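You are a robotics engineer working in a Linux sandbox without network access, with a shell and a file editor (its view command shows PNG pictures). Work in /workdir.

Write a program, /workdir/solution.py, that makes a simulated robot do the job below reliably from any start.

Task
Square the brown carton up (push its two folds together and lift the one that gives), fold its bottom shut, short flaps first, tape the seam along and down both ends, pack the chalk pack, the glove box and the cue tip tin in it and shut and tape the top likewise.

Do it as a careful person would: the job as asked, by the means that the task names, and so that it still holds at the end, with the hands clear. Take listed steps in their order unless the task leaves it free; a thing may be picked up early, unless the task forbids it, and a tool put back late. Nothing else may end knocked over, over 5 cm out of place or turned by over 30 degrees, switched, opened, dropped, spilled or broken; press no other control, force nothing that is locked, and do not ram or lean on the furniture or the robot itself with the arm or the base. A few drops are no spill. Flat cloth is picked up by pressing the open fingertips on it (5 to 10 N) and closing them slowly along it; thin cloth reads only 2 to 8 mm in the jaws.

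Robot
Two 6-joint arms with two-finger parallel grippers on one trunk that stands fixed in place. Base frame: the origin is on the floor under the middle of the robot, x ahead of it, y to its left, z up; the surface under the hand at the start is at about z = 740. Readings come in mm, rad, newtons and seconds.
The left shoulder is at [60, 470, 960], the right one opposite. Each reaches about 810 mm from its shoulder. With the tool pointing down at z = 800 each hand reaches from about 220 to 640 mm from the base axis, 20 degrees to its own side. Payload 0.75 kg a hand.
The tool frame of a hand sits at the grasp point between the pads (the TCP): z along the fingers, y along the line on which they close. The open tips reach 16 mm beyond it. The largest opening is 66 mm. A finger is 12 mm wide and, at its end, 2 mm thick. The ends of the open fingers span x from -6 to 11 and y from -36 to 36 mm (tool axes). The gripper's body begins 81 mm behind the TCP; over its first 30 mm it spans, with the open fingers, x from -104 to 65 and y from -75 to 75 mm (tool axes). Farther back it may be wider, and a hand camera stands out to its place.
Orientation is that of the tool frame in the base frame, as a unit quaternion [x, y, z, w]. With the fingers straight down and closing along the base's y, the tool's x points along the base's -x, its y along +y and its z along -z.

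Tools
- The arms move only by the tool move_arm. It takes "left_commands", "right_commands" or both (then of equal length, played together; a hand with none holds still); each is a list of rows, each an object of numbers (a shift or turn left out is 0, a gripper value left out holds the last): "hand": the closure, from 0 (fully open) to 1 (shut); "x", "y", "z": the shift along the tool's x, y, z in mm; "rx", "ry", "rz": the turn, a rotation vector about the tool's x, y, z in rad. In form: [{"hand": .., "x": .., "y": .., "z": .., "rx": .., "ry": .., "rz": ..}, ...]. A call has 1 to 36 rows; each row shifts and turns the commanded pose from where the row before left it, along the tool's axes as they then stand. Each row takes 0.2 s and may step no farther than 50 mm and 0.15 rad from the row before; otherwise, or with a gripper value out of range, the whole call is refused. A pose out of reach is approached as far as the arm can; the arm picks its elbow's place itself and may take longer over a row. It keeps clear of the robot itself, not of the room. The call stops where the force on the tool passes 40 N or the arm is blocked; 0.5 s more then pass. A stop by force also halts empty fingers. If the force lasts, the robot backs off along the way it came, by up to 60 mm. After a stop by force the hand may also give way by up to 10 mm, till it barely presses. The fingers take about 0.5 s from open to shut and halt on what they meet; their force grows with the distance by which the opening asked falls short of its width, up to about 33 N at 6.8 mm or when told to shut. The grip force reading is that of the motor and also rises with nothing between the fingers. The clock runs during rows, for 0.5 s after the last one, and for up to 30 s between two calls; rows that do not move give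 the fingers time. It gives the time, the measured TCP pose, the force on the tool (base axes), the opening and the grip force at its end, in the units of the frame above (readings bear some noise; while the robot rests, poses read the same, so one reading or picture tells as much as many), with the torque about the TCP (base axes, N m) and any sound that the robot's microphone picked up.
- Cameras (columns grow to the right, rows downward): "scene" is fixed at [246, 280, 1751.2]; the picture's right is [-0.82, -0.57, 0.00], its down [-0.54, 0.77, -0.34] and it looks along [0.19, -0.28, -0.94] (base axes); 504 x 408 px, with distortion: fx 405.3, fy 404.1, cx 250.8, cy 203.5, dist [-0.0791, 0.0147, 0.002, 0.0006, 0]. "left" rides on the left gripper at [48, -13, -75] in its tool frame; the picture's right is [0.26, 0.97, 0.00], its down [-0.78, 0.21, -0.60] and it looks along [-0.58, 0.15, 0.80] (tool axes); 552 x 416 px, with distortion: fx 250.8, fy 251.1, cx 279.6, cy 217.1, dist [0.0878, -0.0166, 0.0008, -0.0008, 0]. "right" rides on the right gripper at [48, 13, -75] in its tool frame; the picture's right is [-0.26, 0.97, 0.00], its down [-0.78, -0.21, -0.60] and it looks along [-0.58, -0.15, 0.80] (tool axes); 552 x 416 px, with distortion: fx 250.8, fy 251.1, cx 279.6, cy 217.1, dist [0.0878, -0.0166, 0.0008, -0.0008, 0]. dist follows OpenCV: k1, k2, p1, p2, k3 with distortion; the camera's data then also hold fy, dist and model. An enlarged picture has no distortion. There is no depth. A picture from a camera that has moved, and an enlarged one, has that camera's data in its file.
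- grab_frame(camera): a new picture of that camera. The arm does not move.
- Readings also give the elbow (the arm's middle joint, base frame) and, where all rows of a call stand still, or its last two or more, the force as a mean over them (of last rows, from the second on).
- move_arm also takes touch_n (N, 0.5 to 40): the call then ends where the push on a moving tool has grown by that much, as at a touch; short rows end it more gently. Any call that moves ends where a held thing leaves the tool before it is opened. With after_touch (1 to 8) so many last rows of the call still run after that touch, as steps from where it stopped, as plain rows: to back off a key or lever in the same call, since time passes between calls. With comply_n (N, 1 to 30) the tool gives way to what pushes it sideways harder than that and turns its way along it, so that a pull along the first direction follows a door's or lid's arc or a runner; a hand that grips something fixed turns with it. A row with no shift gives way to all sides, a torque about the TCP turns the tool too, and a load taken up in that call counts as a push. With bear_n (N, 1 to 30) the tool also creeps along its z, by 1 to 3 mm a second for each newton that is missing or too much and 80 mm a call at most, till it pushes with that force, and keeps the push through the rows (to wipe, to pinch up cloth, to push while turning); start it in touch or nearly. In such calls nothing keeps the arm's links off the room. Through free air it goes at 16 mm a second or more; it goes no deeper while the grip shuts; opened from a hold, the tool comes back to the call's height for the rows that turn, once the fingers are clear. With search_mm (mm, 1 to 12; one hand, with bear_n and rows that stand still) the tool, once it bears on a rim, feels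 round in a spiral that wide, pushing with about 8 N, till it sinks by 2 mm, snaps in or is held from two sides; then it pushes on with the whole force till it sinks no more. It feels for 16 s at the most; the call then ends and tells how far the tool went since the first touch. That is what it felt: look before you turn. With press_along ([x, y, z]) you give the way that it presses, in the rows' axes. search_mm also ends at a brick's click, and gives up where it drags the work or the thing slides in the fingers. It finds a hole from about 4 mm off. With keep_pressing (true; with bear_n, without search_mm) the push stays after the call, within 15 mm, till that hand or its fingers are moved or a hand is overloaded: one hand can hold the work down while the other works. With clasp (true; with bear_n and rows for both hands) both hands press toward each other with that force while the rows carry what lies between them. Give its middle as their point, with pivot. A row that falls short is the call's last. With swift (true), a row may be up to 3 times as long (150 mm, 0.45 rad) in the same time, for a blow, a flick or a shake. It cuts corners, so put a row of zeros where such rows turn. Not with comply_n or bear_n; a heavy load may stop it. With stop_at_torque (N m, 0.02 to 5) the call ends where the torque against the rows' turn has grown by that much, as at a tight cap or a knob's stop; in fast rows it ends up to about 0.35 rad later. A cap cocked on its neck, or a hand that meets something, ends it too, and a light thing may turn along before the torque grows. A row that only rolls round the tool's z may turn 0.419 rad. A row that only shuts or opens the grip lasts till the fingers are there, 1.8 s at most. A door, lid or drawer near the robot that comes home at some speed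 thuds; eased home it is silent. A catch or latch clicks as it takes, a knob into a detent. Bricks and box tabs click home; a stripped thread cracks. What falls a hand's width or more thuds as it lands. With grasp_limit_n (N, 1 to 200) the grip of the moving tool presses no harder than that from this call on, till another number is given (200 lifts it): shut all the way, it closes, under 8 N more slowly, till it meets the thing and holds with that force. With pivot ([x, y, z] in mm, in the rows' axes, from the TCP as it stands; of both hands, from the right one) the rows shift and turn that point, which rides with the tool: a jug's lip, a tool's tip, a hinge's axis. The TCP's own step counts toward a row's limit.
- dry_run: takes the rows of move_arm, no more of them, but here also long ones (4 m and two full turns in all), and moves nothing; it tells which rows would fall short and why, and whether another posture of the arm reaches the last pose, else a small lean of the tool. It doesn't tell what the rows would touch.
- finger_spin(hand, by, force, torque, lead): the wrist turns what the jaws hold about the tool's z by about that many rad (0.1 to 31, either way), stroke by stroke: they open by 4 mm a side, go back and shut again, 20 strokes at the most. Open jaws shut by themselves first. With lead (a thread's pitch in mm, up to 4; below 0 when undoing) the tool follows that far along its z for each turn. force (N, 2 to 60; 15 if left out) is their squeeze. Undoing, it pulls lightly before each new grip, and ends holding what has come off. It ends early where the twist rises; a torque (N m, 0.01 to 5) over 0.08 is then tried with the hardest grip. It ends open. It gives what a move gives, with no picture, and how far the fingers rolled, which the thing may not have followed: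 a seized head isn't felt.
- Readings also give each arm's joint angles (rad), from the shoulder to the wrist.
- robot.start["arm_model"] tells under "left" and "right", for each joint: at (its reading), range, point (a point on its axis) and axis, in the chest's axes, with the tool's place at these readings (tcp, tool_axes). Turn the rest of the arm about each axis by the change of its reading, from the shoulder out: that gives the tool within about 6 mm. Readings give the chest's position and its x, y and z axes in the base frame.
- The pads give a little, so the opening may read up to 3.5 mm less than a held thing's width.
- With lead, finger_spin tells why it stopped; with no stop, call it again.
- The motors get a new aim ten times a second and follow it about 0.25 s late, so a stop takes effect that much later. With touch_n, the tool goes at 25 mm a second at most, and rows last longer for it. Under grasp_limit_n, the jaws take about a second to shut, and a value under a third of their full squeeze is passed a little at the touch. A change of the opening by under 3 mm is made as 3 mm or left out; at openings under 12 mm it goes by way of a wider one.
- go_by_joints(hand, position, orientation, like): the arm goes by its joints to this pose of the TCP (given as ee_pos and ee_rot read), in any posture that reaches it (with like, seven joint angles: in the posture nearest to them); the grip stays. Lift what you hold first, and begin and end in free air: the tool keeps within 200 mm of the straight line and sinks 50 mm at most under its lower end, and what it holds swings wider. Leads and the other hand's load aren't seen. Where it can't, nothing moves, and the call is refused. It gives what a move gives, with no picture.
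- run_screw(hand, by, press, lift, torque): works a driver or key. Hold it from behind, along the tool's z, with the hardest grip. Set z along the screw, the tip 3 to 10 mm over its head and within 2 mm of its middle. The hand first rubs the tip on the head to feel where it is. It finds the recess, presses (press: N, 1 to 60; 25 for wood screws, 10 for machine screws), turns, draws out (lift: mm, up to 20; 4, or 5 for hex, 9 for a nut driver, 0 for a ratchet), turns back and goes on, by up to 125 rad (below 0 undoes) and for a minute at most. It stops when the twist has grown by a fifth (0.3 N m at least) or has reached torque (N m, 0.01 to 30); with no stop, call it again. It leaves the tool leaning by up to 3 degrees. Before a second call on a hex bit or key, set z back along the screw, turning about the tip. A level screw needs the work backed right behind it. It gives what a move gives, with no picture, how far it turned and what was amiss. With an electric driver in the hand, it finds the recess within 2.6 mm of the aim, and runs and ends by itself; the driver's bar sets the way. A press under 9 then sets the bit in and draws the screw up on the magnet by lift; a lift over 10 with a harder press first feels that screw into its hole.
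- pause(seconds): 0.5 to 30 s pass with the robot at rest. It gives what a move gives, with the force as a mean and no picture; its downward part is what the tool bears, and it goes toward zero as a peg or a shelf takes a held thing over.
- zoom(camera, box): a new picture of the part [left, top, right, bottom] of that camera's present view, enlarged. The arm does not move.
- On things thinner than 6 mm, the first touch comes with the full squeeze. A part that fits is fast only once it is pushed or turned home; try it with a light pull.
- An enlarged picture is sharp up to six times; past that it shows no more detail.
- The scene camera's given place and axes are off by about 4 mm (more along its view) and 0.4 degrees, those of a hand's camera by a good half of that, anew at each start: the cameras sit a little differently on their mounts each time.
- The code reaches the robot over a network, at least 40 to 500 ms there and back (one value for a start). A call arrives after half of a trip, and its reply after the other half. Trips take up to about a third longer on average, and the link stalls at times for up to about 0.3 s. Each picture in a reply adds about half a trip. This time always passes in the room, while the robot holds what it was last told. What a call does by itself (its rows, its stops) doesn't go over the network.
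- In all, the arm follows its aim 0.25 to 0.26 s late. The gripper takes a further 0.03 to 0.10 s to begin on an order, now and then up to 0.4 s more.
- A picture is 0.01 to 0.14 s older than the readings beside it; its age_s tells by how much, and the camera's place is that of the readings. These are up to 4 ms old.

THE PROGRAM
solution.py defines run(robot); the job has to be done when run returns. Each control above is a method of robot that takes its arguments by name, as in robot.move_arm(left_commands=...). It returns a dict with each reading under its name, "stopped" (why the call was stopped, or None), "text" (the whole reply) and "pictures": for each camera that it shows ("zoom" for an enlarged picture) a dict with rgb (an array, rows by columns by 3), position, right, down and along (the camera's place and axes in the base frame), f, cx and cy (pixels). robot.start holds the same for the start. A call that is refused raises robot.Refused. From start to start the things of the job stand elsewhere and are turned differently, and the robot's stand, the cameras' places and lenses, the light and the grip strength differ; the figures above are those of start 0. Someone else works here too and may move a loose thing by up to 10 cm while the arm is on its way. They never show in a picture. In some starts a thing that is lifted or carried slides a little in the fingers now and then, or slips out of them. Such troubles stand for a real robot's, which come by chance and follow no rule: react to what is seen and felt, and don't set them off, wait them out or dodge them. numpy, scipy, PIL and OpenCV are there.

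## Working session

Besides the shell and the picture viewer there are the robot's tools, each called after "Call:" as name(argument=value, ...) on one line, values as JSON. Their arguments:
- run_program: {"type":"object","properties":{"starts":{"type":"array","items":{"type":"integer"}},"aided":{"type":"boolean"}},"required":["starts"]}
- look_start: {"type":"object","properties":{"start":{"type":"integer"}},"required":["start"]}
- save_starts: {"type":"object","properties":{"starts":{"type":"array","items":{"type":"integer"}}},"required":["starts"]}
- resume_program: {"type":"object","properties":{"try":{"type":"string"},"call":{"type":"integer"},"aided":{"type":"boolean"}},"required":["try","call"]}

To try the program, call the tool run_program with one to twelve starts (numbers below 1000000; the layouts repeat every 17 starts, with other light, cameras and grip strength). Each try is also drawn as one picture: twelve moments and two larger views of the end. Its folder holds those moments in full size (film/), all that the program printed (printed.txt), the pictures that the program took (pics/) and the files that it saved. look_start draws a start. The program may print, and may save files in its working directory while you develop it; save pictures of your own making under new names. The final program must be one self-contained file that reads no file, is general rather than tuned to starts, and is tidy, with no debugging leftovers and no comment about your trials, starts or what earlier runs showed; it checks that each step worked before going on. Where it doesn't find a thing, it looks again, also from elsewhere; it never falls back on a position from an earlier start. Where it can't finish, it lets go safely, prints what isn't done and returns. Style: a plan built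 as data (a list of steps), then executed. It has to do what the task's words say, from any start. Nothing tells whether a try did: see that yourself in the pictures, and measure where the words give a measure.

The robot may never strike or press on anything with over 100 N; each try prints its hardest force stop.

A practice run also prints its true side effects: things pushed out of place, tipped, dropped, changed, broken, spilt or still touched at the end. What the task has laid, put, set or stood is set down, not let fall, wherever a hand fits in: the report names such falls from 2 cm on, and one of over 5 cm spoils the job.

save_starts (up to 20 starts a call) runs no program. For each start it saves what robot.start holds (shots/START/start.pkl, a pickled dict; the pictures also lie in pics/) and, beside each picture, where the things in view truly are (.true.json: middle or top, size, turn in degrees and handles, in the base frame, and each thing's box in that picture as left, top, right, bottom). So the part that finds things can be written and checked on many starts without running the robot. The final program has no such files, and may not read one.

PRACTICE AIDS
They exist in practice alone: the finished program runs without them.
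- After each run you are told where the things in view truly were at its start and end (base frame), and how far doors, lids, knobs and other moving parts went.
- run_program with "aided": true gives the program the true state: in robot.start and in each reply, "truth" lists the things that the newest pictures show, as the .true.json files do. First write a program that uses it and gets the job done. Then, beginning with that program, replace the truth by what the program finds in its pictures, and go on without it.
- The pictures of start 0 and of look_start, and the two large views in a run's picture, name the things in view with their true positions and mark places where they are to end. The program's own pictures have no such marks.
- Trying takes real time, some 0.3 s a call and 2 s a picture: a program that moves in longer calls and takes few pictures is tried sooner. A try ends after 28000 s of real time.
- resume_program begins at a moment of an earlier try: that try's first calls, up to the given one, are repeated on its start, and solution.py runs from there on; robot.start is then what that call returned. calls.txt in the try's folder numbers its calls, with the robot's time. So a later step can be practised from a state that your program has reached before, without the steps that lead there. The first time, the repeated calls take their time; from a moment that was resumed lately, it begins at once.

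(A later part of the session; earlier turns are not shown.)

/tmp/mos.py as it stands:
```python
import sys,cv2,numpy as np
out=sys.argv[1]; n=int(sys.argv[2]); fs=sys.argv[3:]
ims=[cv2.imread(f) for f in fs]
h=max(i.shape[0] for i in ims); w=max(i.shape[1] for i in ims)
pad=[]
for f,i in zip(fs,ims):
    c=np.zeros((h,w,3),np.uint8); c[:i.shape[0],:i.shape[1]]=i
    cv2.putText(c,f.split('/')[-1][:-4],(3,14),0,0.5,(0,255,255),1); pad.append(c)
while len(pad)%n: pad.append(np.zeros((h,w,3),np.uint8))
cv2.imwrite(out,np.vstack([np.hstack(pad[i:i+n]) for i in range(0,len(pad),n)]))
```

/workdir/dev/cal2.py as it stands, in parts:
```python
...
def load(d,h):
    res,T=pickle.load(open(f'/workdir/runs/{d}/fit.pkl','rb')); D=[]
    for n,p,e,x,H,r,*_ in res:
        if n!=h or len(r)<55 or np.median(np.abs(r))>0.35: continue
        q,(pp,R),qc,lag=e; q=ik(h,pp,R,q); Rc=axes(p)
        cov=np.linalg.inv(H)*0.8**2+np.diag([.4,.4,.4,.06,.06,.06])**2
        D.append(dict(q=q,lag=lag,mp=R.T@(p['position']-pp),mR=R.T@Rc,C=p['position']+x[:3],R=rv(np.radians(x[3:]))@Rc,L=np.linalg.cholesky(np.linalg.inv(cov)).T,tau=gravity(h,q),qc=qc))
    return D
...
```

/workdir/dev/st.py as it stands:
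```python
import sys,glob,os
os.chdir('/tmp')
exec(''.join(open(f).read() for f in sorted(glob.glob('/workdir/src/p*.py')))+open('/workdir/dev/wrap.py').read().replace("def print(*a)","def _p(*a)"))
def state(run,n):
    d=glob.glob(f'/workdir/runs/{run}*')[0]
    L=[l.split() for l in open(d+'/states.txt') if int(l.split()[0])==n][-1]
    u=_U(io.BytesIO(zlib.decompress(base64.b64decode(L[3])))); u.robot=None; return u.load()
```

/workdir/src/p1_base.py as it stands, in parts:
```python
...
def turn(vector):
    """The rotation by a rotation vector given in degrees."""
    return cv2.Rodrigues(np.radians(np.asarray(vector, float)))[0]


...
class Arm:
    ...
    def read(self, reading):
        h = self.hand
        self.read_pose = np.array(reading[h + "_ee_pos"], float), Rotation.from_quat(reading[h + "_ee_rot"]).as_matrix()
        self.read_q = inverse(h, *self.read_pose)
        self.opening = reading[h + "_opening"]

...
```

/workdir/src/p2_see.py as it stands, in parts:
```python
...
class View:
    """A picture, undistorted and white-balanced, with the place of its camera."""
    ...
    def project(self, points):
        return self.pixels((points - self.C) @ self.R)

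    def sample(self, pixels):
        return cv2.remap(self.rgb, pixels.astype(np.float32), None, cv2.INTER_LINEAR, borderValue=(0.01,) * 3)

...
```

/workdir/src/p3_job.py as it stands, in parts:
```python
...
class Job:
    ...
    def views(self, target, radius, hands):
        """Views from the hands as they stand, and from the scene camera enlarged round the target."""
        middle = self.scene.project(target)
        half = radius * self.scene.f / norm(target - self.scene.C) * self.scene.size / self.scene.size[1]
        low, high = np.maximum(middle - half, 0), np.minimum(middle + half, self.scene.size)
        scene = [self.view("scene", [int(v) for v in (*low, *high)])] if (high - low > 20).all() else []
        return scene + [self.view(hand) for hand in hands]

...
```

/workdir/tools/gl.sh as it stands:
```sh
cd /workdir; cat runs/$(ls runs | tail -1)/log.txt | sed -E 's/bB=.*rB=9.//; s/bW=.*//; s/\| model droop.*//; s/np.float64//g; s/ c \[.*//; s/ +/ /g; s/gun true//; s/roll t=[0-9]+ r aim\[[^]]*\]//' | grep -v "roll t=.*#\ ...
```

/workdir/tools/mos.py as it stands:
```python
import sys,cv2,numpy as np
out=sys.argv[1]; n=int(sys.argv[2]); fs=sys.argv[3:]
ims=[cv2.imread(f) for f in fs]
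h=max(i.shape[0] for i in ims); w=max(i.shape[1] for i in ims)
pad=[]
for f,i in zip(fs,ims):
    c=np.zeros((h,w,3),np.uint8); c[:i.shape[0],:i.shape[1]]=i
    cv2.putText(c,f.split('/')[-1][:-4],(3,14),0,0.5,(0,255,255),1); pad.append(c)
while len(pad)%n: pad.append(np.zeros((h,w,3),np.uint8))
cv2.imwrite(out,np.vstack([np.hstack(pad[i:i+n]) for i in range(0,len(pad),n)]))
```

Call:
resume_program(try="059_start14", call=454, aided=true)

```text
start 14: the program ran to its end; ended at 932 s after 204 calls; force stops 0; side effects: none; picture: runs/061_start14/film.png
truly, at the start (base frame, mm): brown carton middle [351.0, -79.0, 742.0], turned -67.0 degrees; chalk pack middle [354.0, 232.0, 753.0], turned -168.0 degrees; brown carton inside top [310.0, -96.0, 818.0], turned -67.0 degrees; glove box middle [481.0, 130.0, 756.0], turned 114.0 degrees; cue tip tin middle [527.0, -5.0, 752.0], turned 6.0 degrees; brown carton front bottom flap middle [269.0, -113.0, 742.0], turned to 0.0 degrees (shut 90.0, open 0.0); brown carton left bottom flap middle [260.0, -79.0, 748.0], turned to 0.0 degrees (shut 90.0, open 0.0); brown carton left wall middle [338.0, -47.0, 748.0], turned to 2.0 degrees (shut 90.0, open 0.0); brown carton back wall middle [409.0, -218.0, 751.0], turned to 178.0 degrees (shut 90.0, open 0.0); brown carton back bottom flap middle [327.0, -252.0, 751.0], turned to 0.0 degrees (shut 90.0, open 0.0); brown carton left top flap middle [416.0, -14.0, 748.0], turned to 0.0 degrees (shut 90.0, open 0.0); brown carton front top flap middle [434.0, -45.0, 742.0], turned to 0.0 degrees (shut 90.0, open 0.0); brown carton right bottom flap middle [344.0, -283.0, 744.0], turned to -0.0 degrees (shut 90.0, open 0.0); brown carton right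 wall middle [423.0, -250.0, 744.0], turned to 2.0 degrees (shut 90.0, open 0.0); brown carton back top flap middle [491.0, -184.0, 751.0], turned to 0.0 degrees (shut 90.0, open 0.0); brown carton right top flap middle [501.0, -218.0, 744.0], turned to -0.0 degrees (shut 90.0, open 0.0)
truly, at the end (base frame, mm): brown carton middle [355.0, 13.0, 792.0], turned 22.0 degrees; brown carton left top flap middle [317.0, -83.0, 839.0], turned to 90.1 degrees (shut 90.0, open 0.0); brown carton left wall middle [282.0, -99.0, 792.0], turned to 87.5 degrees (shut 90.0, open 0.0); brown carton right top flap middle [455.0, -32.0, 839.0], turned to 90.3 degrees (shut 90.0, open 0.0); brown carton right wall middle [490.0, -17.0, 792.0], turned to 87.5 degrees (shut 90.0, open 0.0); brown carton back top flap middle [403.0, -92.0, 843.0], turned to 90.1 degrees (shut 90.0, open 0.0); brown carton front top flap middle [369.0, -23.0, 843.0], turned to 90.3 degrees (shut 90.0, open 0.0); brown carton back wall middle [417.0, -128.0, 792.0], turned to 92.5 degrees (shut 90.0, open 0.0); brown carton back bottom flap middle [403.0, -92.0, 742.0], turned to 90.0 degrees (shut 90.0, open 0.0); leaflet middle [736.0, -53.0, 873.0], turned -91.0 degrees
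truly, parts that move: brown carton front bottom flap turns from 90 (shut) to 0 (open) degrees: 0 at the start, 0 to 0 on the way, 0 at the end; brown carton left bottom flap turns from 90 (shut) to 0 (open) degrees: 0 at the start, 0 to 89.7 on the way, 89.7 at the end; brown carton left wall turns from 90 (shut) to 0 (open) degrees: 2 at the start, 2 to 87.5 on the way, 87.5 at the end; brown carton back wall turns from 90 (shut) to 0 (open) degrees: 178 at the start, 92.5 to 178 on the way, 92.5 at the end; brown carton back bottom flap turns from 90 (shut) to 0 (open) degrees: 0 at the start, 0 to 90 on the way, 90 at the end; brown carton left top flap turns from 90 (shut) to 0 (open) degrees: 0 at the start, 0 to 90.1 on the way, 90.1 at the end; brown carton front top flap turns from 90 (shut) to 0 (open) degrees: 0 at the start, 0 to 90.4 on the way, 90.3 at the end; brown carton right bottom flap turns from 90 (shut) to 0 (open) degrees: -0 at the start, -0 to 89.7 on the way, 89.7 at the end
```

```bash
cd /workdir && tools/gl.sh
```

```text
== 16 tape the top t=695 #455 
carton #458 [385.1 -57.5 20.9 87.4 48.8 81. 52.7 120. ] n263 s0.98 d1.3 err [ 0.6 2.2 -0.1] bB=90 bt=49 ft=53 lt=89 rt=89 
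tape gun #461 [ 548.2 -497.5 -10. ] n184 s0.88 d1.5 err [1.2 1.5 0. ] 
tape gun #464 [ 558.2 -500.4 -10.3] n73 s0.68 d1.4 err [11.2 -1.4 -0.3] pre t=704 r aim[ 507.8 -507.7 766.5] err[ 0.5 1.6 -1.6] re1.2 F[-4.4 0.3 2.2] op50.0 gripped 22.0 fit [10.6 5.2 0.2 2.5] n139 s0
carton #473 [383. -57.2 21. 87.4 47.7 84. 52.5 120. ] n156 s0.96 d0.7 err [-1.5 2.5 0. ] bt=49 ft=53 lt=89 rt=89 
way (142, 30, 30, -3, 0, 0) err[ 3.4 -4.9 -3.8] re0.5 F[-8.5 -5.3 -5.5] op22.0 q [35. 25. 74. 56. 51. 70.] droop 39.8 swing 0.7 
way (140, -15, 22, -1, 0, 0) err[ 1.7 -5.1 -4.9] re0.8 F[-9.5 -6. -5.9] op22.0 q [34. 35. 63. 54. 59. 76.] droop 39.9 swing 0.2 
way (136, -42, 14, -1, 0, 0) err[ 1.4 -2.5 -3.9] re0.9 F[-11.4 -7.5 -5.5] op22.0 q [33. 46. 46. 51. 68. 87.] droop 40.5 swing 0.1 
way (126, -42, 14, -1, 0, 0) err[ 1.9 -5.8 -13.3] re1.7 F[12.7 8. -3.4] op22.0 q [33. 44. 52. 51. 66. 85.] droop 39.7 swing 0.5 
way (125.5, -42, 14, -1, -4.5, 0) SOUND heard 729.7 rip err[ -3.3 -5.2 -13.6] re2.4 F[14.2 7. -5.6] op22.0 q [33. 44. 53. 52. 66. 85.] droop 40.2 swing 1.4 
way (125.5, -42, 14, -1, -4.5, 0) err[ -4.2 -5.2 -12.6] re2.6 F[15.4 8. -4.7] op22.0 q [33. 44. 53. 52. 66. 86.] droop 40.7 swing 2.2 
way (125.5, -24, 19, -1, -4.5, 0) err[ -6.2 -4.6 -12.4] re2.6 F[13.1 8.2 -4.7] op22.0 q [34. 36. 64. 53. 60. 79.] droop 42.4 swing 2.3 
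way (125.5, -4, 24, -1, -4.5, 0) err[ -6.5 -3.8 -12.2] re2.7 F[13. 7.6 -3.9] op22.0 q [35. 30. 72. 55. 56. 74.] droop 41.9 swing 2.4 
way (124, 8, 26, -1, -2, -1) err[ -6.6 0.6 -11. ] re2.0 F[10.4 5.9 -3.9] op22.0 q [35. 28. 74. 56. 55. 71.] droop 41.9 swing 2.0 
way (116, 17, 27, 0, 0, -1) err[ 1.6 0.4 -8.5] re0.8 F[ 8.7 6.9 -3.8] op22.0 q [35. 25. 77. 56. 54. 68.] droop 42.2 swing 2.2 
way (104, 15, 26, 0, 0, 0) err[ 1.8 -1.9 -8.6] re1.0 F[ 8.7 6.3 -4. ] op22.0 q [35. 24. 79. 57. 54. 69.] droop 42.3 swing 2.0 
way (99, 12, 26, 0, -1, 9) SOUND heard 739.0 snap, rip err[-1.5 -2.9 -5.8] re1.4 F[4.8 3.4 1.9] op22.0 q [35. 22. 81. 57. 53. 68.] droop 41.7 swing 1.8 
way (55, 12, 24, 0, -1, 10) SOUND heard 741.1 rip err[-2. -3.9 -5.4] re1.3 F[5.5 5.5 1.8] op22.0 q [37. 16. 90. 58. 52. 68.] droop 42.4 swing 2.2 
way (-70, 12, 47, 3, -1, 9) SOUND heard 754.2 rip, rip, rip, rip err[-1.9 -4.3 -1.9] re2.0 F[3.6 3.8 1.7] op22.0 q [ 50. -17. 143. 102. 29. 9.] droop 41.1 swing 2.5 
way (-104, 12, 50, 4, -1, 8) SOUND heard 760.7 rip err[-1.1 -4.3 -0.2] re1.7 F[4.4 2.7 1. ] op22.0 q [ 56. -23. 151. 116. 26. -4.] droop 41.0 swing 2.3 
way (-118, 9, 50, 5, 0, 6) err[ 3.5 -5.2 1.5] re1.2 F[ 3.8 2. -0.1] op22.0 q [ 57. -25. 153. 115. 26. -4.] droop 40.7 swing 2.1 
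way (-127, 4, 50, 7, 0, 3) err[ 0.7 -4.3 -0.9] re1.1 F[ 1.3 3.2 -3.1] op22.0 q [ 55. -25. 155. 113. 30. -4.] droop 39.7 swing 0.2 
way (-133, 0, 54, 16, 0, 0) err[ 2.7 -2.2 2.1] re0.4 F[-0.3 1.1 -0.2] op22.0 q [ 43. -22. 158. 103. 46. -12.] droop 39.3 swing 0.5 
way (-133, -6, 69, 16, 0, 0) err[ 1.9 -0.2 2.8] re0.4 F[1.3 0.2 1.5] op22.0 q [ 46. -7. 170. 131. 65. -59.] droop 39.3 swing -0.2 
way (-126, -10, 70, 16, 6, 0) SOUND heard 768.4 rip err[ 6.1 -0.5 5.8] re1.0 F[-8.5 -5. 2.7] op23.0 q [ 45. -2. 170. 131. 68. -64.] droop 39.5 swing -5.6 
way (-126, -46, 70, 16, 6, 0) SOUND heard 770.3 rip, snap, rip err[ 8.6 -0. 9.6] re1.5 F[-7.3 -3.7 2.8] op23.4 q [ 44. 15. 169. 134. 80. -77.] droop 39.1 swing -6.8 
way (-126, -46, 45, 10, 5, 0) err[18.5 -3.3 9.4] re2.8 F[ 1.5 -1.1 -9.2] op23.8 q [ 47. -13. 153. 110. 39. -12.] droop 39.6 swing -7.4 
way (-131, -46, 29, 6, 4, 0) err[16.7 -2.7 6. ] re2.5 F[-4.9 -2.1 -4.7] op23.8 q [ 46. -11. 139. 83. 38. 30.] droop 40.0 swing -7.0 
way (-145, -42, 32, 6, 0, 0) err[ 4.2 -2.9 2.5] re0.6 F[ 5. 3.3 -5. ] op23.8 q [ 50. -15. 144. 87. 35. 28.] droop 40.1 swing -7.3 
way (-155, -20, 34, 6, 0, 0) err[ 3.7 -1.6 1.3] re0.4 F[ 4.6 3.9 -4.8] op23.8 q [ 52. -21. 146. 85. 33. 32.] droop 40.1 swing -7.3 
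way (-155, 60, 34, 6, 0, 0) SOUND heard 780.5 snap err[ 0.6 -2.9 1.3] re0.6 F[ 1.1 -0.1 -7.5] op23.8 q [ 53. -30. 135. 59. 38. 64.] droop 40.0 swing -7.1
== 17 put the
tape gun back t=784 #529 
return_gun t=793 r aim[ 507.8 -507.7 786.5] err[ 1.5 -2.1 0.6] re0.9 F[0.2 0.1 0.6] op22.0 
return_gun t=793 #532 [383.5 -58.7 21. ] tilt 90 bt=90 ft=90 lt=90 rt=90 q [ -5. 30. 103. -0. 38. 6.] droop 16.4 swing 0.3 
return_gun t=795 r aim[ 507.8 -507.7 764.5] err[-0.7 -0.6 1.4] re1.1 F[-2.6 -0.6 8.4] op22.0 
return_gun t=795 #534 [383.5 -58.7 21. ] tilt 90 bt=90 ft=90 lt=90 rt=90 q [ -5. 33. 103. -0. 36. 6.] droop 8.8 swing -0.1 
return_gun t=800 r aim[ 491.4 -504.8 885.3] err[ 0.8 1.8 -3. ] re1.5 F[-0.3 -1. -3. ] op50.0 
return_gun t=800 #537 [383.5 -58.7 21. ] tilt 90 bt=90 ft=90 lt=90 rt=90 q [ -5. 17. 103. 0. 52. 6.] 
tape gun #540 [ 545.5 -497.9 -10.4] n177 s0.80 d1.5 err [-0.5 1.1 -0.4] 
== 18 check the top's tape t=802 #540 
carton #544 [384. -56.1 21. 87.4 90. 90. 90. 90. ] n315 s0.95 d1.3 err [ 0.5 2.6 -0. ] bB=90 bt=90 ft=90 lt=90 rt=90 
carton #560 [384.9 -57.2 21. 87.5 90. 90. 90. 90. ] n338 s0.95 d1.2 err [ 1.4 1.4 -0. ] bB=90 bt=90 ft=90 lt=90 rt=90 
tape gun #563 [ 544.6 -498.8 -10.4] n186 s0.73 d1.4 err [-1.4 0.2 -0.4] 
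tape gun #566 [ 551.3 -498.7 -9.8] n97 s0.71 d1.2 err [5.3 0.3 0.2] pre t=823 r aim[ 504.2 -508.6 766.5] err[2.2 1.3 0.5] re1.1 F[-5.1 1.4 2. ] op50.0 gripped 22.0 fit [11.9 7.9 0. 1.6] n142 s0.83 d2.
carton #575 [382.4 -56.9 21. 87.5 90. 90. 90. 90. ] n131 s0.89 d0.8 err [-1.1 1.8 0. ] bB=90 bt=90 ft=90 lt=90 rt=90 
way (142, 30, 30, -3, 0, 0) err[ 3. -4.4 -3.2] re0.4 F[-8.1 -5.7 -5.5] op22.0 q [36. 24. 75. 53. 50. 72.] droop 41.1 swing 0.1 
way (140, -15, 22, -1, 0, 0) err[ 2.2 -4.9 -3.2] re0.8 F[-8.9 -7. -5. ] op22.0 q [34. 35. 63. 52. 59. 78.] droop 41.5 swing 0.4 
way (136, -42, 14, -1, 0, 0) err[ 2. -5.1 -2.8] re0.9 F[-11.3 -6.8 -5.6] op22.0 q [33. 46. 46. 49. 69. 89.] droop 41.6 swing -0.1 
way (126, -42, 14, -1, 0, 0) err[ 3.2 -6.7 -13.6] re1.3 F[13.7 8.8 -4.5] op22.0 q [33. 44. 53. 50. 66. 86.] droop 41.8 swing 0.5 
way (125.5, -42, 14, -1, -4.5, 0) err[ -2.7 -5.2 -12.9] re2.3 F[15.4 8.1 -4.5] op22.0 q [33. 43. 53. 50. 66. 87.] droop 41.7 swing 1.4 
way (125.5, -42, 14, -1, -4.5, 0) err[ -3.1 -5.3 -12.7] re2.4 F[13.8 7.2 -4.4] op22.0 q [33. 43. 53. 50. 66. 87.] droop 41.8 swing 1.5 
way (125.5, -24, 19, -1, -4.5, 0) err[ -5.8 -3.6 -12.3] re2.7 F[13.1 7.8 -4.2] op22.0 q [34. 36. 63. 51. 61. 81.] droop 42.6 swing 2.5 
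way (125.5, -4, 24, -1, -4.5, 0) err[ -5. -5. -12.4] re2.6 F[12.9 8.5 -3.5] op22.0 q [35. 30. 71. 53. 56. 76.] droop 43.0 swing 2.3 
way (124, 8, 26, -1, -2, -1) err[-4.2 -0.9 -9.7] re2.0 F[10. 6.5 -4.1] op22.0 q [35. 27. 74. 54. 54. 73.] droop 43.1 swing 1.7 
way (116, 17, 27, 0, 0, -1) err[ 2.4 -1.9 -7.9] re0.8 F[ 8.9 6.3 -2.8] op22.0 q [35. 24. 77. 54. 54. 70.] droop 43.0 swing 1.3 
way (104, 15, 26, 0, 0, 0) err[ 2.1 -4.4 -8.4] re1.1 F[ 8.7 6.2 -3.8] op22.0 q [35. 23. 79. 54. 54. 71.] droop 42.9 swing 1.3 
way (99, 12, 26, 0, -1, 9) SOUND heard 858.1 rip err[-0.1 -5.6 -7.1] re1.5 F[5.9 3.8 0.8] op22.0 q [35. 22. 81. 55. 53. 70.] droop 42.8 swing 1.6 
way (55, 12, 24, 0, -1, 10) SOUND heard 860.2 rip err[-0.6 -6.6 -6.4] re1.7 F[6.7 3.5 1.5] op22.0 q [37. 15. 90. 55. 52. 71.] droop 43.3 swing 1.5 
way (-70, 12, 47, 3, -1, 9) SOUND heard 873.4 rip, rip, rip, rip err[ 0.3 -6. -1.3] re1.8 F[4. 3.4 1.4] op22.0 q [ 50. -18. 143. 100. 28. 12.] droop 42.8 swing 2.0 
way (-104, 12, 50, 4, -1, 8) SOUND heard 879.8 rip err[ 1. -5. -0.1] re1.4 F[4.5 3. 1.3] op22.0 q [ 56. -24. 151. 113. 25. -1.] droop 42.3 swing 2.0 
way (-118, 9, 50, 5, 0, 6) err[ 4. -5.8 1.7] re0.8 F[ 2.4 2.5 -1.5] op22.0 q [ 57. -26. 153. 112. 24. -1.] droop 42.3 swing 2.0 
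way (-127, 4, 50, 7, 0, 3) err[ 0.9 -6.9 -2.5] re1.1 F[ 2.1 4.6 -3.4] op22.0 q [ 56. -27. 155. 110. 27. -1.] droop 41.4 swing 0.1 
way (-133, 0, 54, 16, 0, 0) err[ 3.6 -3.5 1.9] re0.4 F[-0.5 1.6 -0.4] op22.0 q [ 43. -24. 158. 101. 45. -10.] droop 41.0 swing 0.4 
way (-133, -6, 69, 16, 0, 0) err[ 2.8 -1.9 2.6] re0.4 F[0.2 0.5 1.1] op22.0 q [ 46. -9. 171. 132. 63. -59.] droop 41.0 swing 0.0 
way (-126, -10, 70, 16, 6, 0) SOUND heard 887.6 rip err[ 7.4 -1.9 3.5] re0.9 F[-9.1 -4.5 1.6] op23.4 q [ 44. -3. 170. 132. 68. -64.] droop 41.1 swing -5.9 
way (-126, -46, 70, 16, 6, 0) SOUND heard 889.6 rip, snap, rip err[12.2 -2.8 7.4] re1.7 F[-5.5 -4. 3.3] op23.8 q [ 44. 15. 170. 136. 80. -77.] droop 40.8 swing -7.9 
way (-126, -46, 45, 10, 5, 0) err[19.1 -4. 9.2] re2.7 F[ 0.3 0.3 -9.2] op23.8 q [ 47. -15. 153. 110. 37. -10.] droop 41.4 swing -7.4 
way (-131, -46, 29, 6, 4, 0) err[16.8 -4.8 5.8] re2.3 F[-3.8 -3.6 -4.8] op23.8 q [ 46. -12. 139. 80. 37. 34.] droop 41.5 swing -7.5 
way (-145, -42, 32, 6, 0, 0) err[ 4.9 -3.6 1.6] re0.7 F[ 5.1 3.3 -4.9] op23.8 q [ 49. -16. 144. 84. 34. 31.] droop 42.2 swing -7.4 
way (-155, -20, 34, 6, 0, 0) err[ 4.4 -3.7 0.6] re0.3 F[ 3.9 4.4 -5.1] op23.8 q [ 52. -22. 146. 81. 32. 37.] droop 42.0 swing -6.9 
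way (-155, 60, 34, 6, 0, 0) SOUND heard 900.0 snap err[-0.4 -3.7 0.9] re0.5 F[-0.5 1. -7.1] op23.8 q [ 52. -30. 134. 56. 39. 67.] droop 41.6 swing -6.8 
return_gun t=912 r aim[ 504.2 -508.6 786.5] err[ 3. -2.2 2.6] re1.1 F[ 0.3 -0.8 1. ] op22.0 
return_gun t=912 #634 [383.8 -58.2 22. ] tilt 90 bB=90 bt=90 ft=90 lt=90 rt=90 q [ -5. 29. 103. -1. 38. 7.] droop 15.5 swing 0.1 
return_gun t=914 r aim[ 504.2 -508.6 764.5] err[ 0.4 -1.5 3.5] re1.0 F[-4.4 0.4 10.6] op22.0 
return_gun t=914 #636 [383.8 -58.2 22. ] tilt 90 bB=90 bt=90 ft=90 lt=90 rt=90 q [ -5. 32. 104. -1. 35. 7.] droop 9.2 swing -0.0 
return_gun t=919 r aim[ 487.7 -505.6 885.3] err[ 0.5 0.7 -1.4] re1.3 F[ 0.6 0.9 -3.1] op50.0 
return_gun t=919 #639 [383.8 -58.2 22. ] tilt 90 bB=90 bt=90 ft=90 lt=90 rt=90 q [ -5. 16. 103. -0. 52. 7.] 
tape gun #642 [ 543. -499.6 -11. ] n173 s0.80 d1.4 err [-0. 1.4 -0. ] 
carton #646 [383.4 -56.1 21.5 87.4 90. 90. 90. 90. ] n313 s0.94 d1.3 err [-0.4 2. -0.5] bB=90 bt=90 ft=90 lt=90 rt=90 inspect_tape EXC <run_path>.Setback: no tape on the far end 
```

```bash
cd /workdir/runs/061_start14/pics && ls *.png | tr '\n' ' ' | cut -c1-1500; python3 /workdir/tools/mos.py /tmp/m1.png 4 $(ls *zoom.png | sed -n '8,9p;12,17p;22,29p') && python3 -c "
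import cv2; i=cv2.imread('/tmp/m1.png'); cv2.imwrite('/tmp/m1.png',cv2.resize((255*(i/255.)**0.7).astype('uint8'),None,fx=.85,fy=.85,interpolation=3))"
```

```text
516_right.png 517_scene.png 518_zoom.png 519_left.png 520_right.png 522_zoom.png 523_right.png 525_zoom.png 526_right.png 531_zoom.png 532_left.png 534_zoom.png 535_left.png 538_zoom.png 540_zoom.png 542_zoom.png 544_zoom.png 546_zoom.png 548_zoom.png 550_zoom.png 553_zoom.png 555_zoom.png 557_zoom.png 559_zoom.png 561_zoom.png 563_zoom.png 566_zoom.png 569_zoom.png 571_zoom.png 573_zoom.png 575_zoom.png 577_zoom.png 579_zoom.png 581_zoom.png 584_zoom.png 586_zoom.png 588_zoom.png 590_zoom.png 592_zoom.png 596_zoom.png 598_zoom.png 601_zoom.png 603_zoom.png 604_right.png 606_zoom.png 607_left.png 608_right.png 610_zoom.png 611_left.png 612_right.png 614_zoom.png 615_left.png 616_right.png 618_zoom.png 619_left.png 620_right.png 623_zoom.png 624_left.png 625_right.png 627_zoom.png 628_right.png 630_zoom.png 631_right.png 636_zoom.png 637_left.png 639_zoom.png 640_left.png 643_zoom.png 645_zoom.png 647_zoom.png 649_zoom.png 651_zoom.png 653_zoom.png 655_zoom.png 657_zoom.png 659_zoom.png 661_zoom.png 663_zoom.png 666_zoom.png 668_zoom.png 671_zoom.png 674_zoom.png 676_zoom.png 678_zoom.png 680_zoom.png 682_zoom.png 684_zoom.png 686_zoom.png 688_zoom.png 690_zoom.png 692_zoom.png 694_zoom.png 696_zoom.png 701_zoom.png 703_zoom.png 706_zoom.png 708_zoom.png 709_right.png 711_zoom.png 712_left.png 713_right.png 715_zoom.png 716_left.png 717_right.png 719_zoom.png 720_left.png 721_right.png 723_zoom.png 724_left.png 725_right.png 
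```

View /tmp/m1.png

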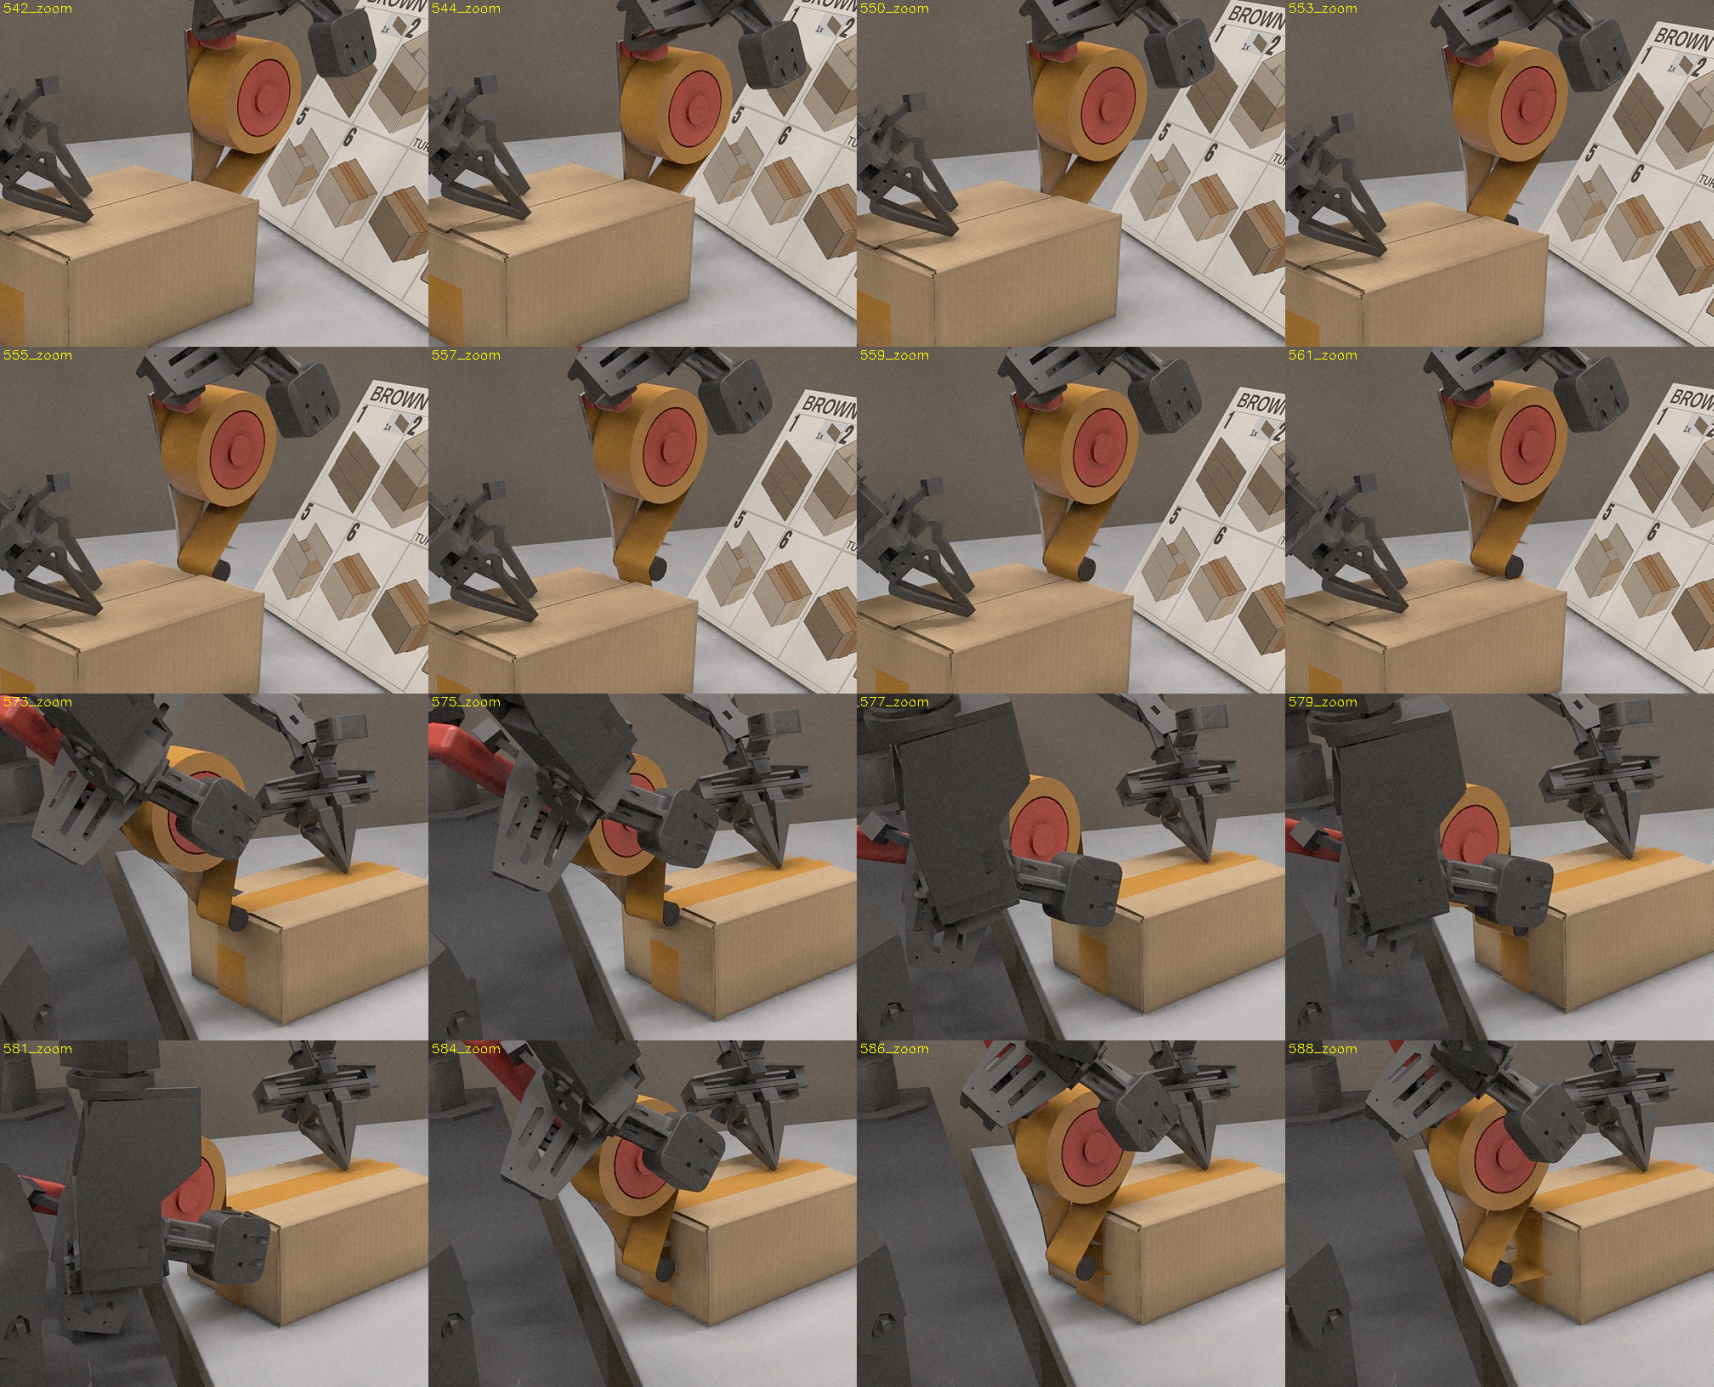

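```bash
cd /workdir/runs/061_start14/pics && python3 - <<'E'
import cv2,numpy as np
ims=[]
for n in ('611_left','612_right','615_left','716_left','717_right','720_left'):
    i=cv2.imread(n+'.png'); i=(255*(i/255.)**0.7).astype('uint8'); cv2.putText(i,n,(5,15),0,.5,(0,255,255)); ims.append(i)
cv2.imwrite('/tmp/m1.png',np.vstack([np.hstack(ims[:3]),np.hstack(ims[3:])]))
E
```

```text
(no output)
```

View /tmp/m1.png

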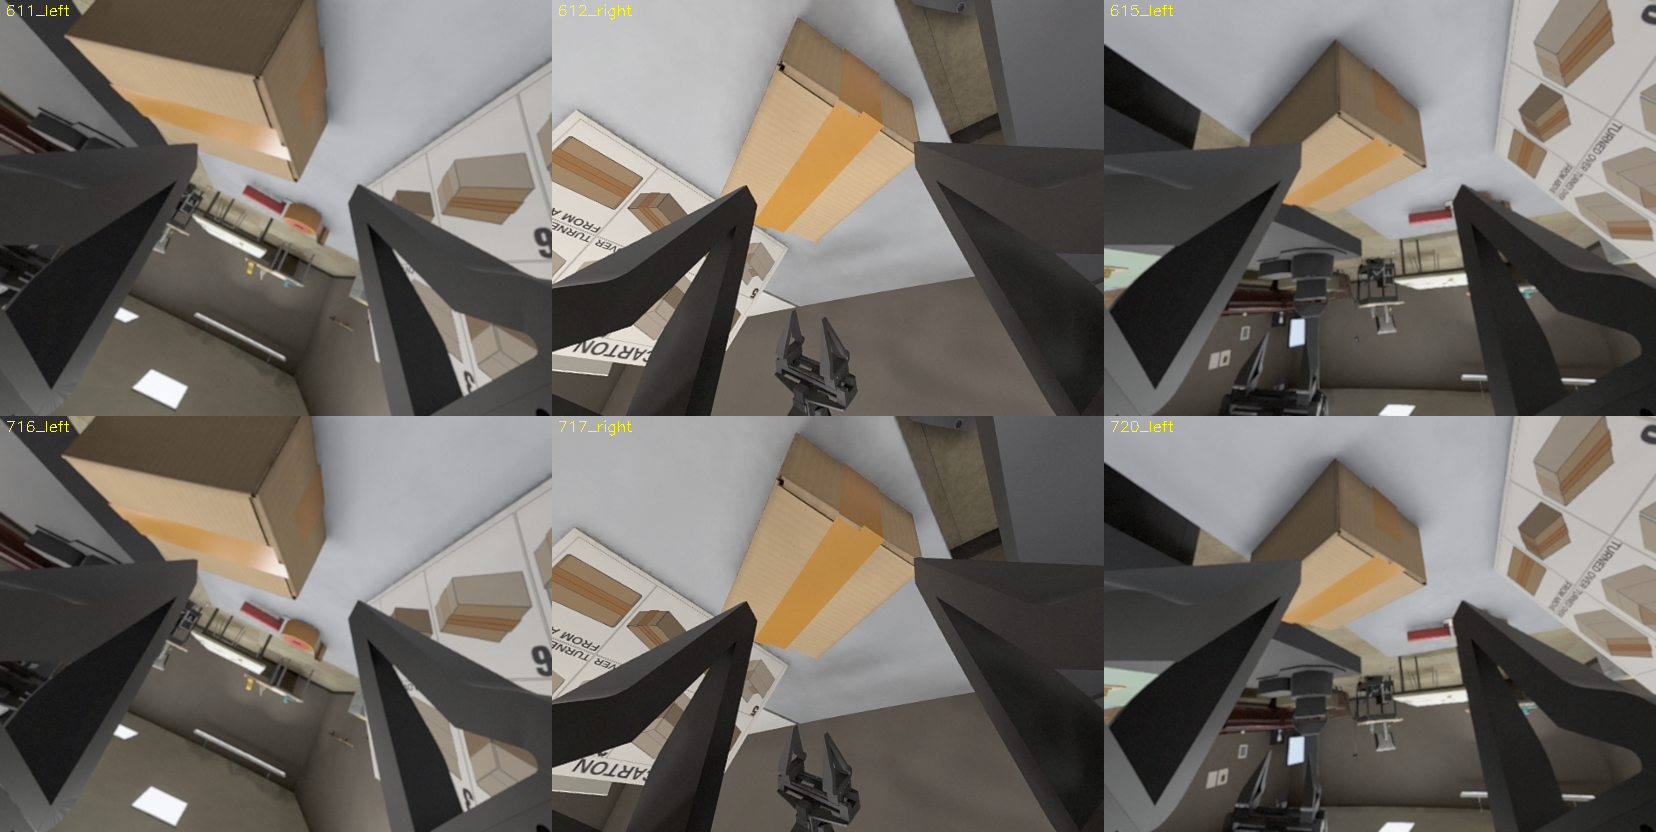

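```bash
cd /workdir && cat > dev/t32.py <<'E'
exec(open('/workdir/dev/st.py').read())
import json
d='/workdir/runs/061_start14'
V={}
for l in open(d+'/views.txt'):
    v=json.loads(l); V[v[0]]=v
out=[]
for n,pic,z in ((461,'523_right',3),(461,'523_right',52),(464,'526_right',3),(464,'526_right',52)):
    v=V[n]; m=json.load(open(f'{d}/pics/{pic}.json')); m['rgb']=cv2.imread(f'{d}/pics/{pic}.png')[...,::-1]
    w=View('right',m,np.array(v[2]),None); w.C,w.R=np.array(v[4]),np.array(v[5])
    s=4; xs=np.arange(-50,170,1/s); ys=np.arange(75,-80,-1/s)
    P=np.stack([*np.meshgrid(xs,ys),np.full((len(ys),len(xs)),z)],-1)@turn(Z*-10).T+[547,-499,740]
    im=(np.clip(w.sample(w.project(P))*0.55,0,1)**0.7*255).astype('uint8')[...,::-1].copy()
    for x in range(-40,170,20):
        for y in range(-80,75,20): cv2.circle(im,(int((x+50)*s),int((75-y)*s)),2,(255,0,0) if x and y else (0,255,0),-1)
    cv2.circle(im,(int((142+50)*s),int((75+51)*s)),12*s,(0,255,255),1)
    out.append(im)
cv2.imwrite('/tmp/m1.png',np.vstack([np.hstack(out[:2]),np.hstack(out[2:])]))
E
python3 dev/t32.py
```

```text
(no output)
```

View /tmp/m1.png

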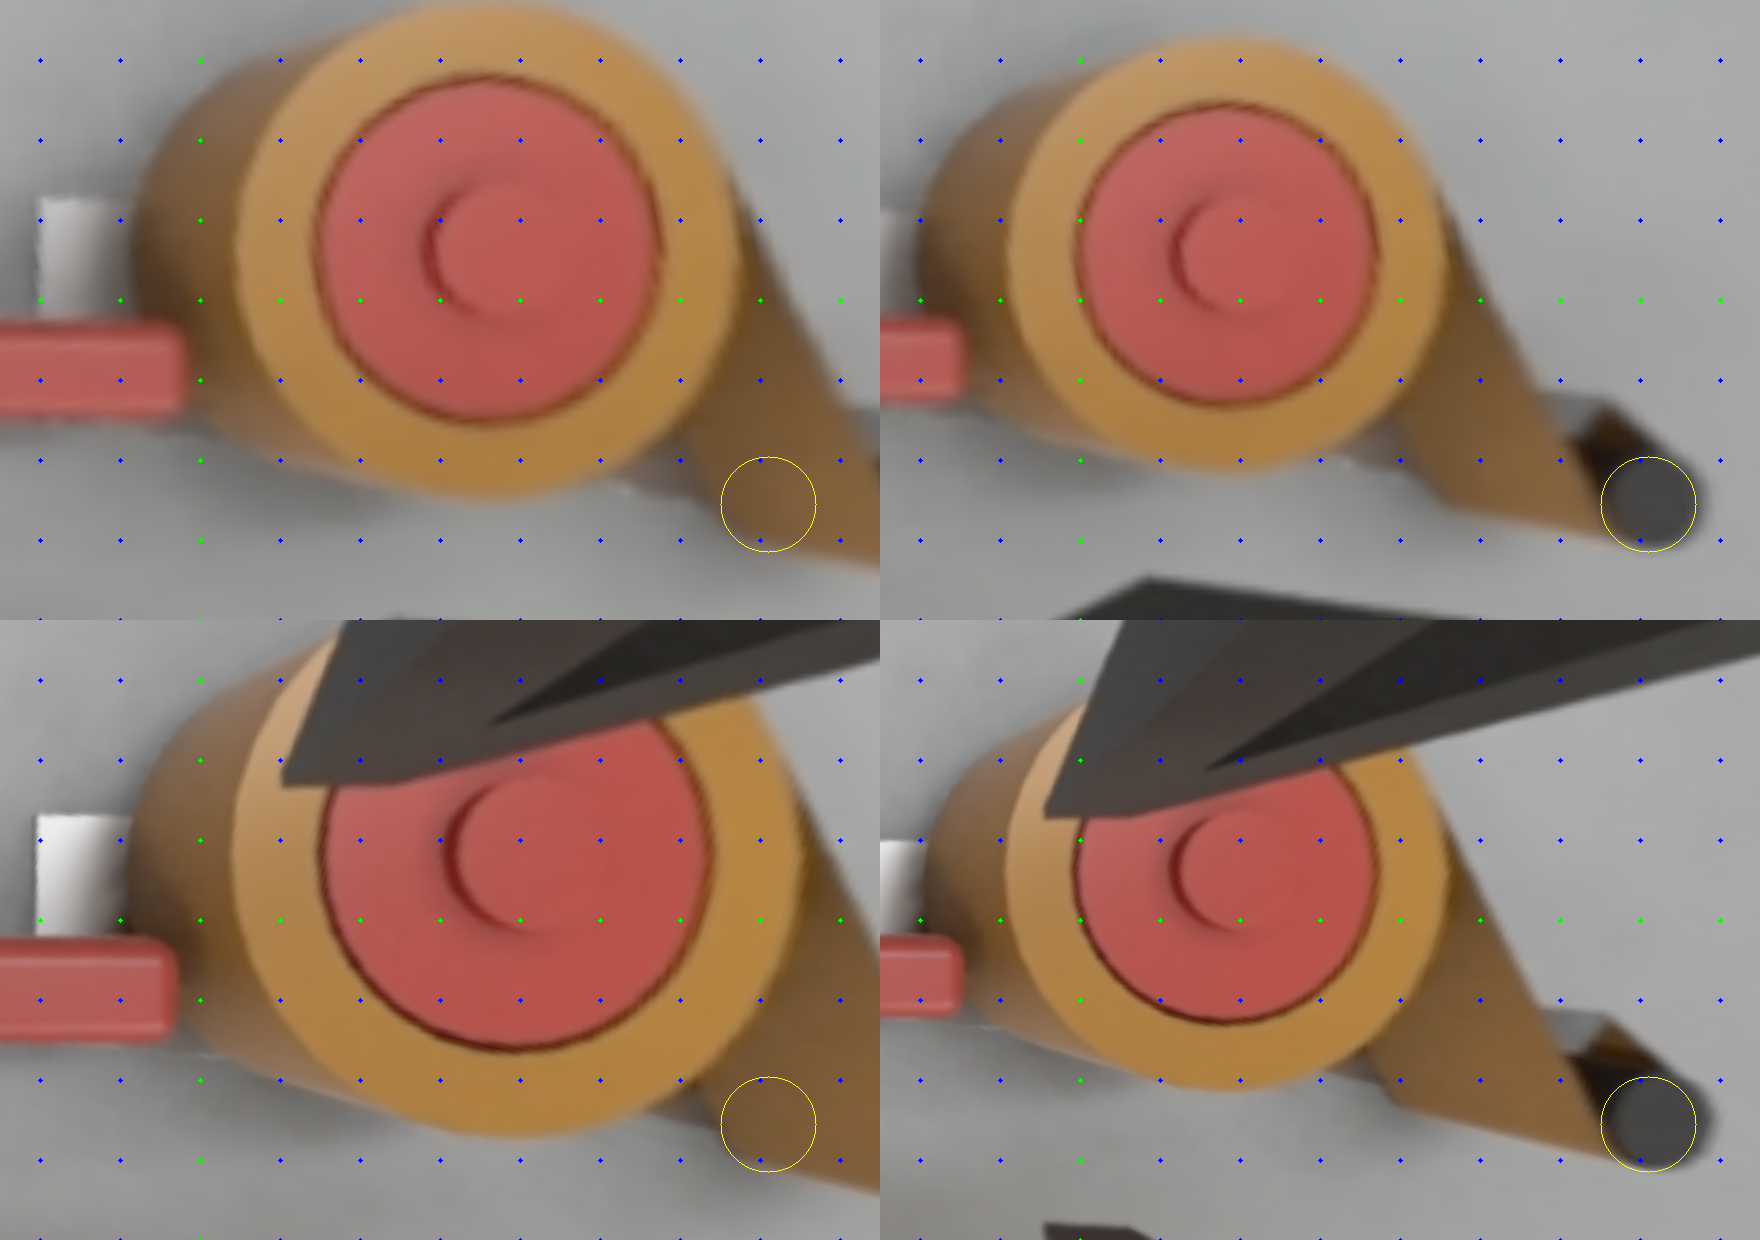

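```bash
cd /workdir && python3 - <<'E'
import cv2,numpy as np
ims=[]
for r,n,box in (('060',556,(250,40,450,200)),('060',560,(230,40,430,200)),('060',563,(80,80,280,240)),('061',557,(150,170,350,330)),('061',575,(170,160,370,320)),('061',584,(150,170,350,330)),('061',586,(150,170,350,330)),('061',588,(150,170,350,330)),('061',590,(150,170,350,330))):
    i=cv2.imread(f'runs/{r}_start14/pics/{n}_zoom.png')[box[1]:box[3],box[0]:box[2]]; i=cv2.resize((255*(i/255.)**0.65).astype('uint8'),None,fx=2.6,fy=2.6,interpolation=cv2.INTER_CUBIC); cv2.putText(i,f'{r} {n}',(5,15),0,.5,(0,255,255)); ims.append(i)
cv2.imwrite('/tmp/m1.png',np.vstack([np.hstack(ims[k:k+3]) for k in (0,3,6)]))
E
```

```text
[ WARN:0@0.061] global loadsave.cpp:275 findDecoder imread_('runs/060_start14/pics/563_zoom.png'): can't open/read file: check file path/integrity
Traceback (most recent call last):
  File "<stdin>", line 4, in <module>
TypeError: 'NoneType' object is not subscriptable
```

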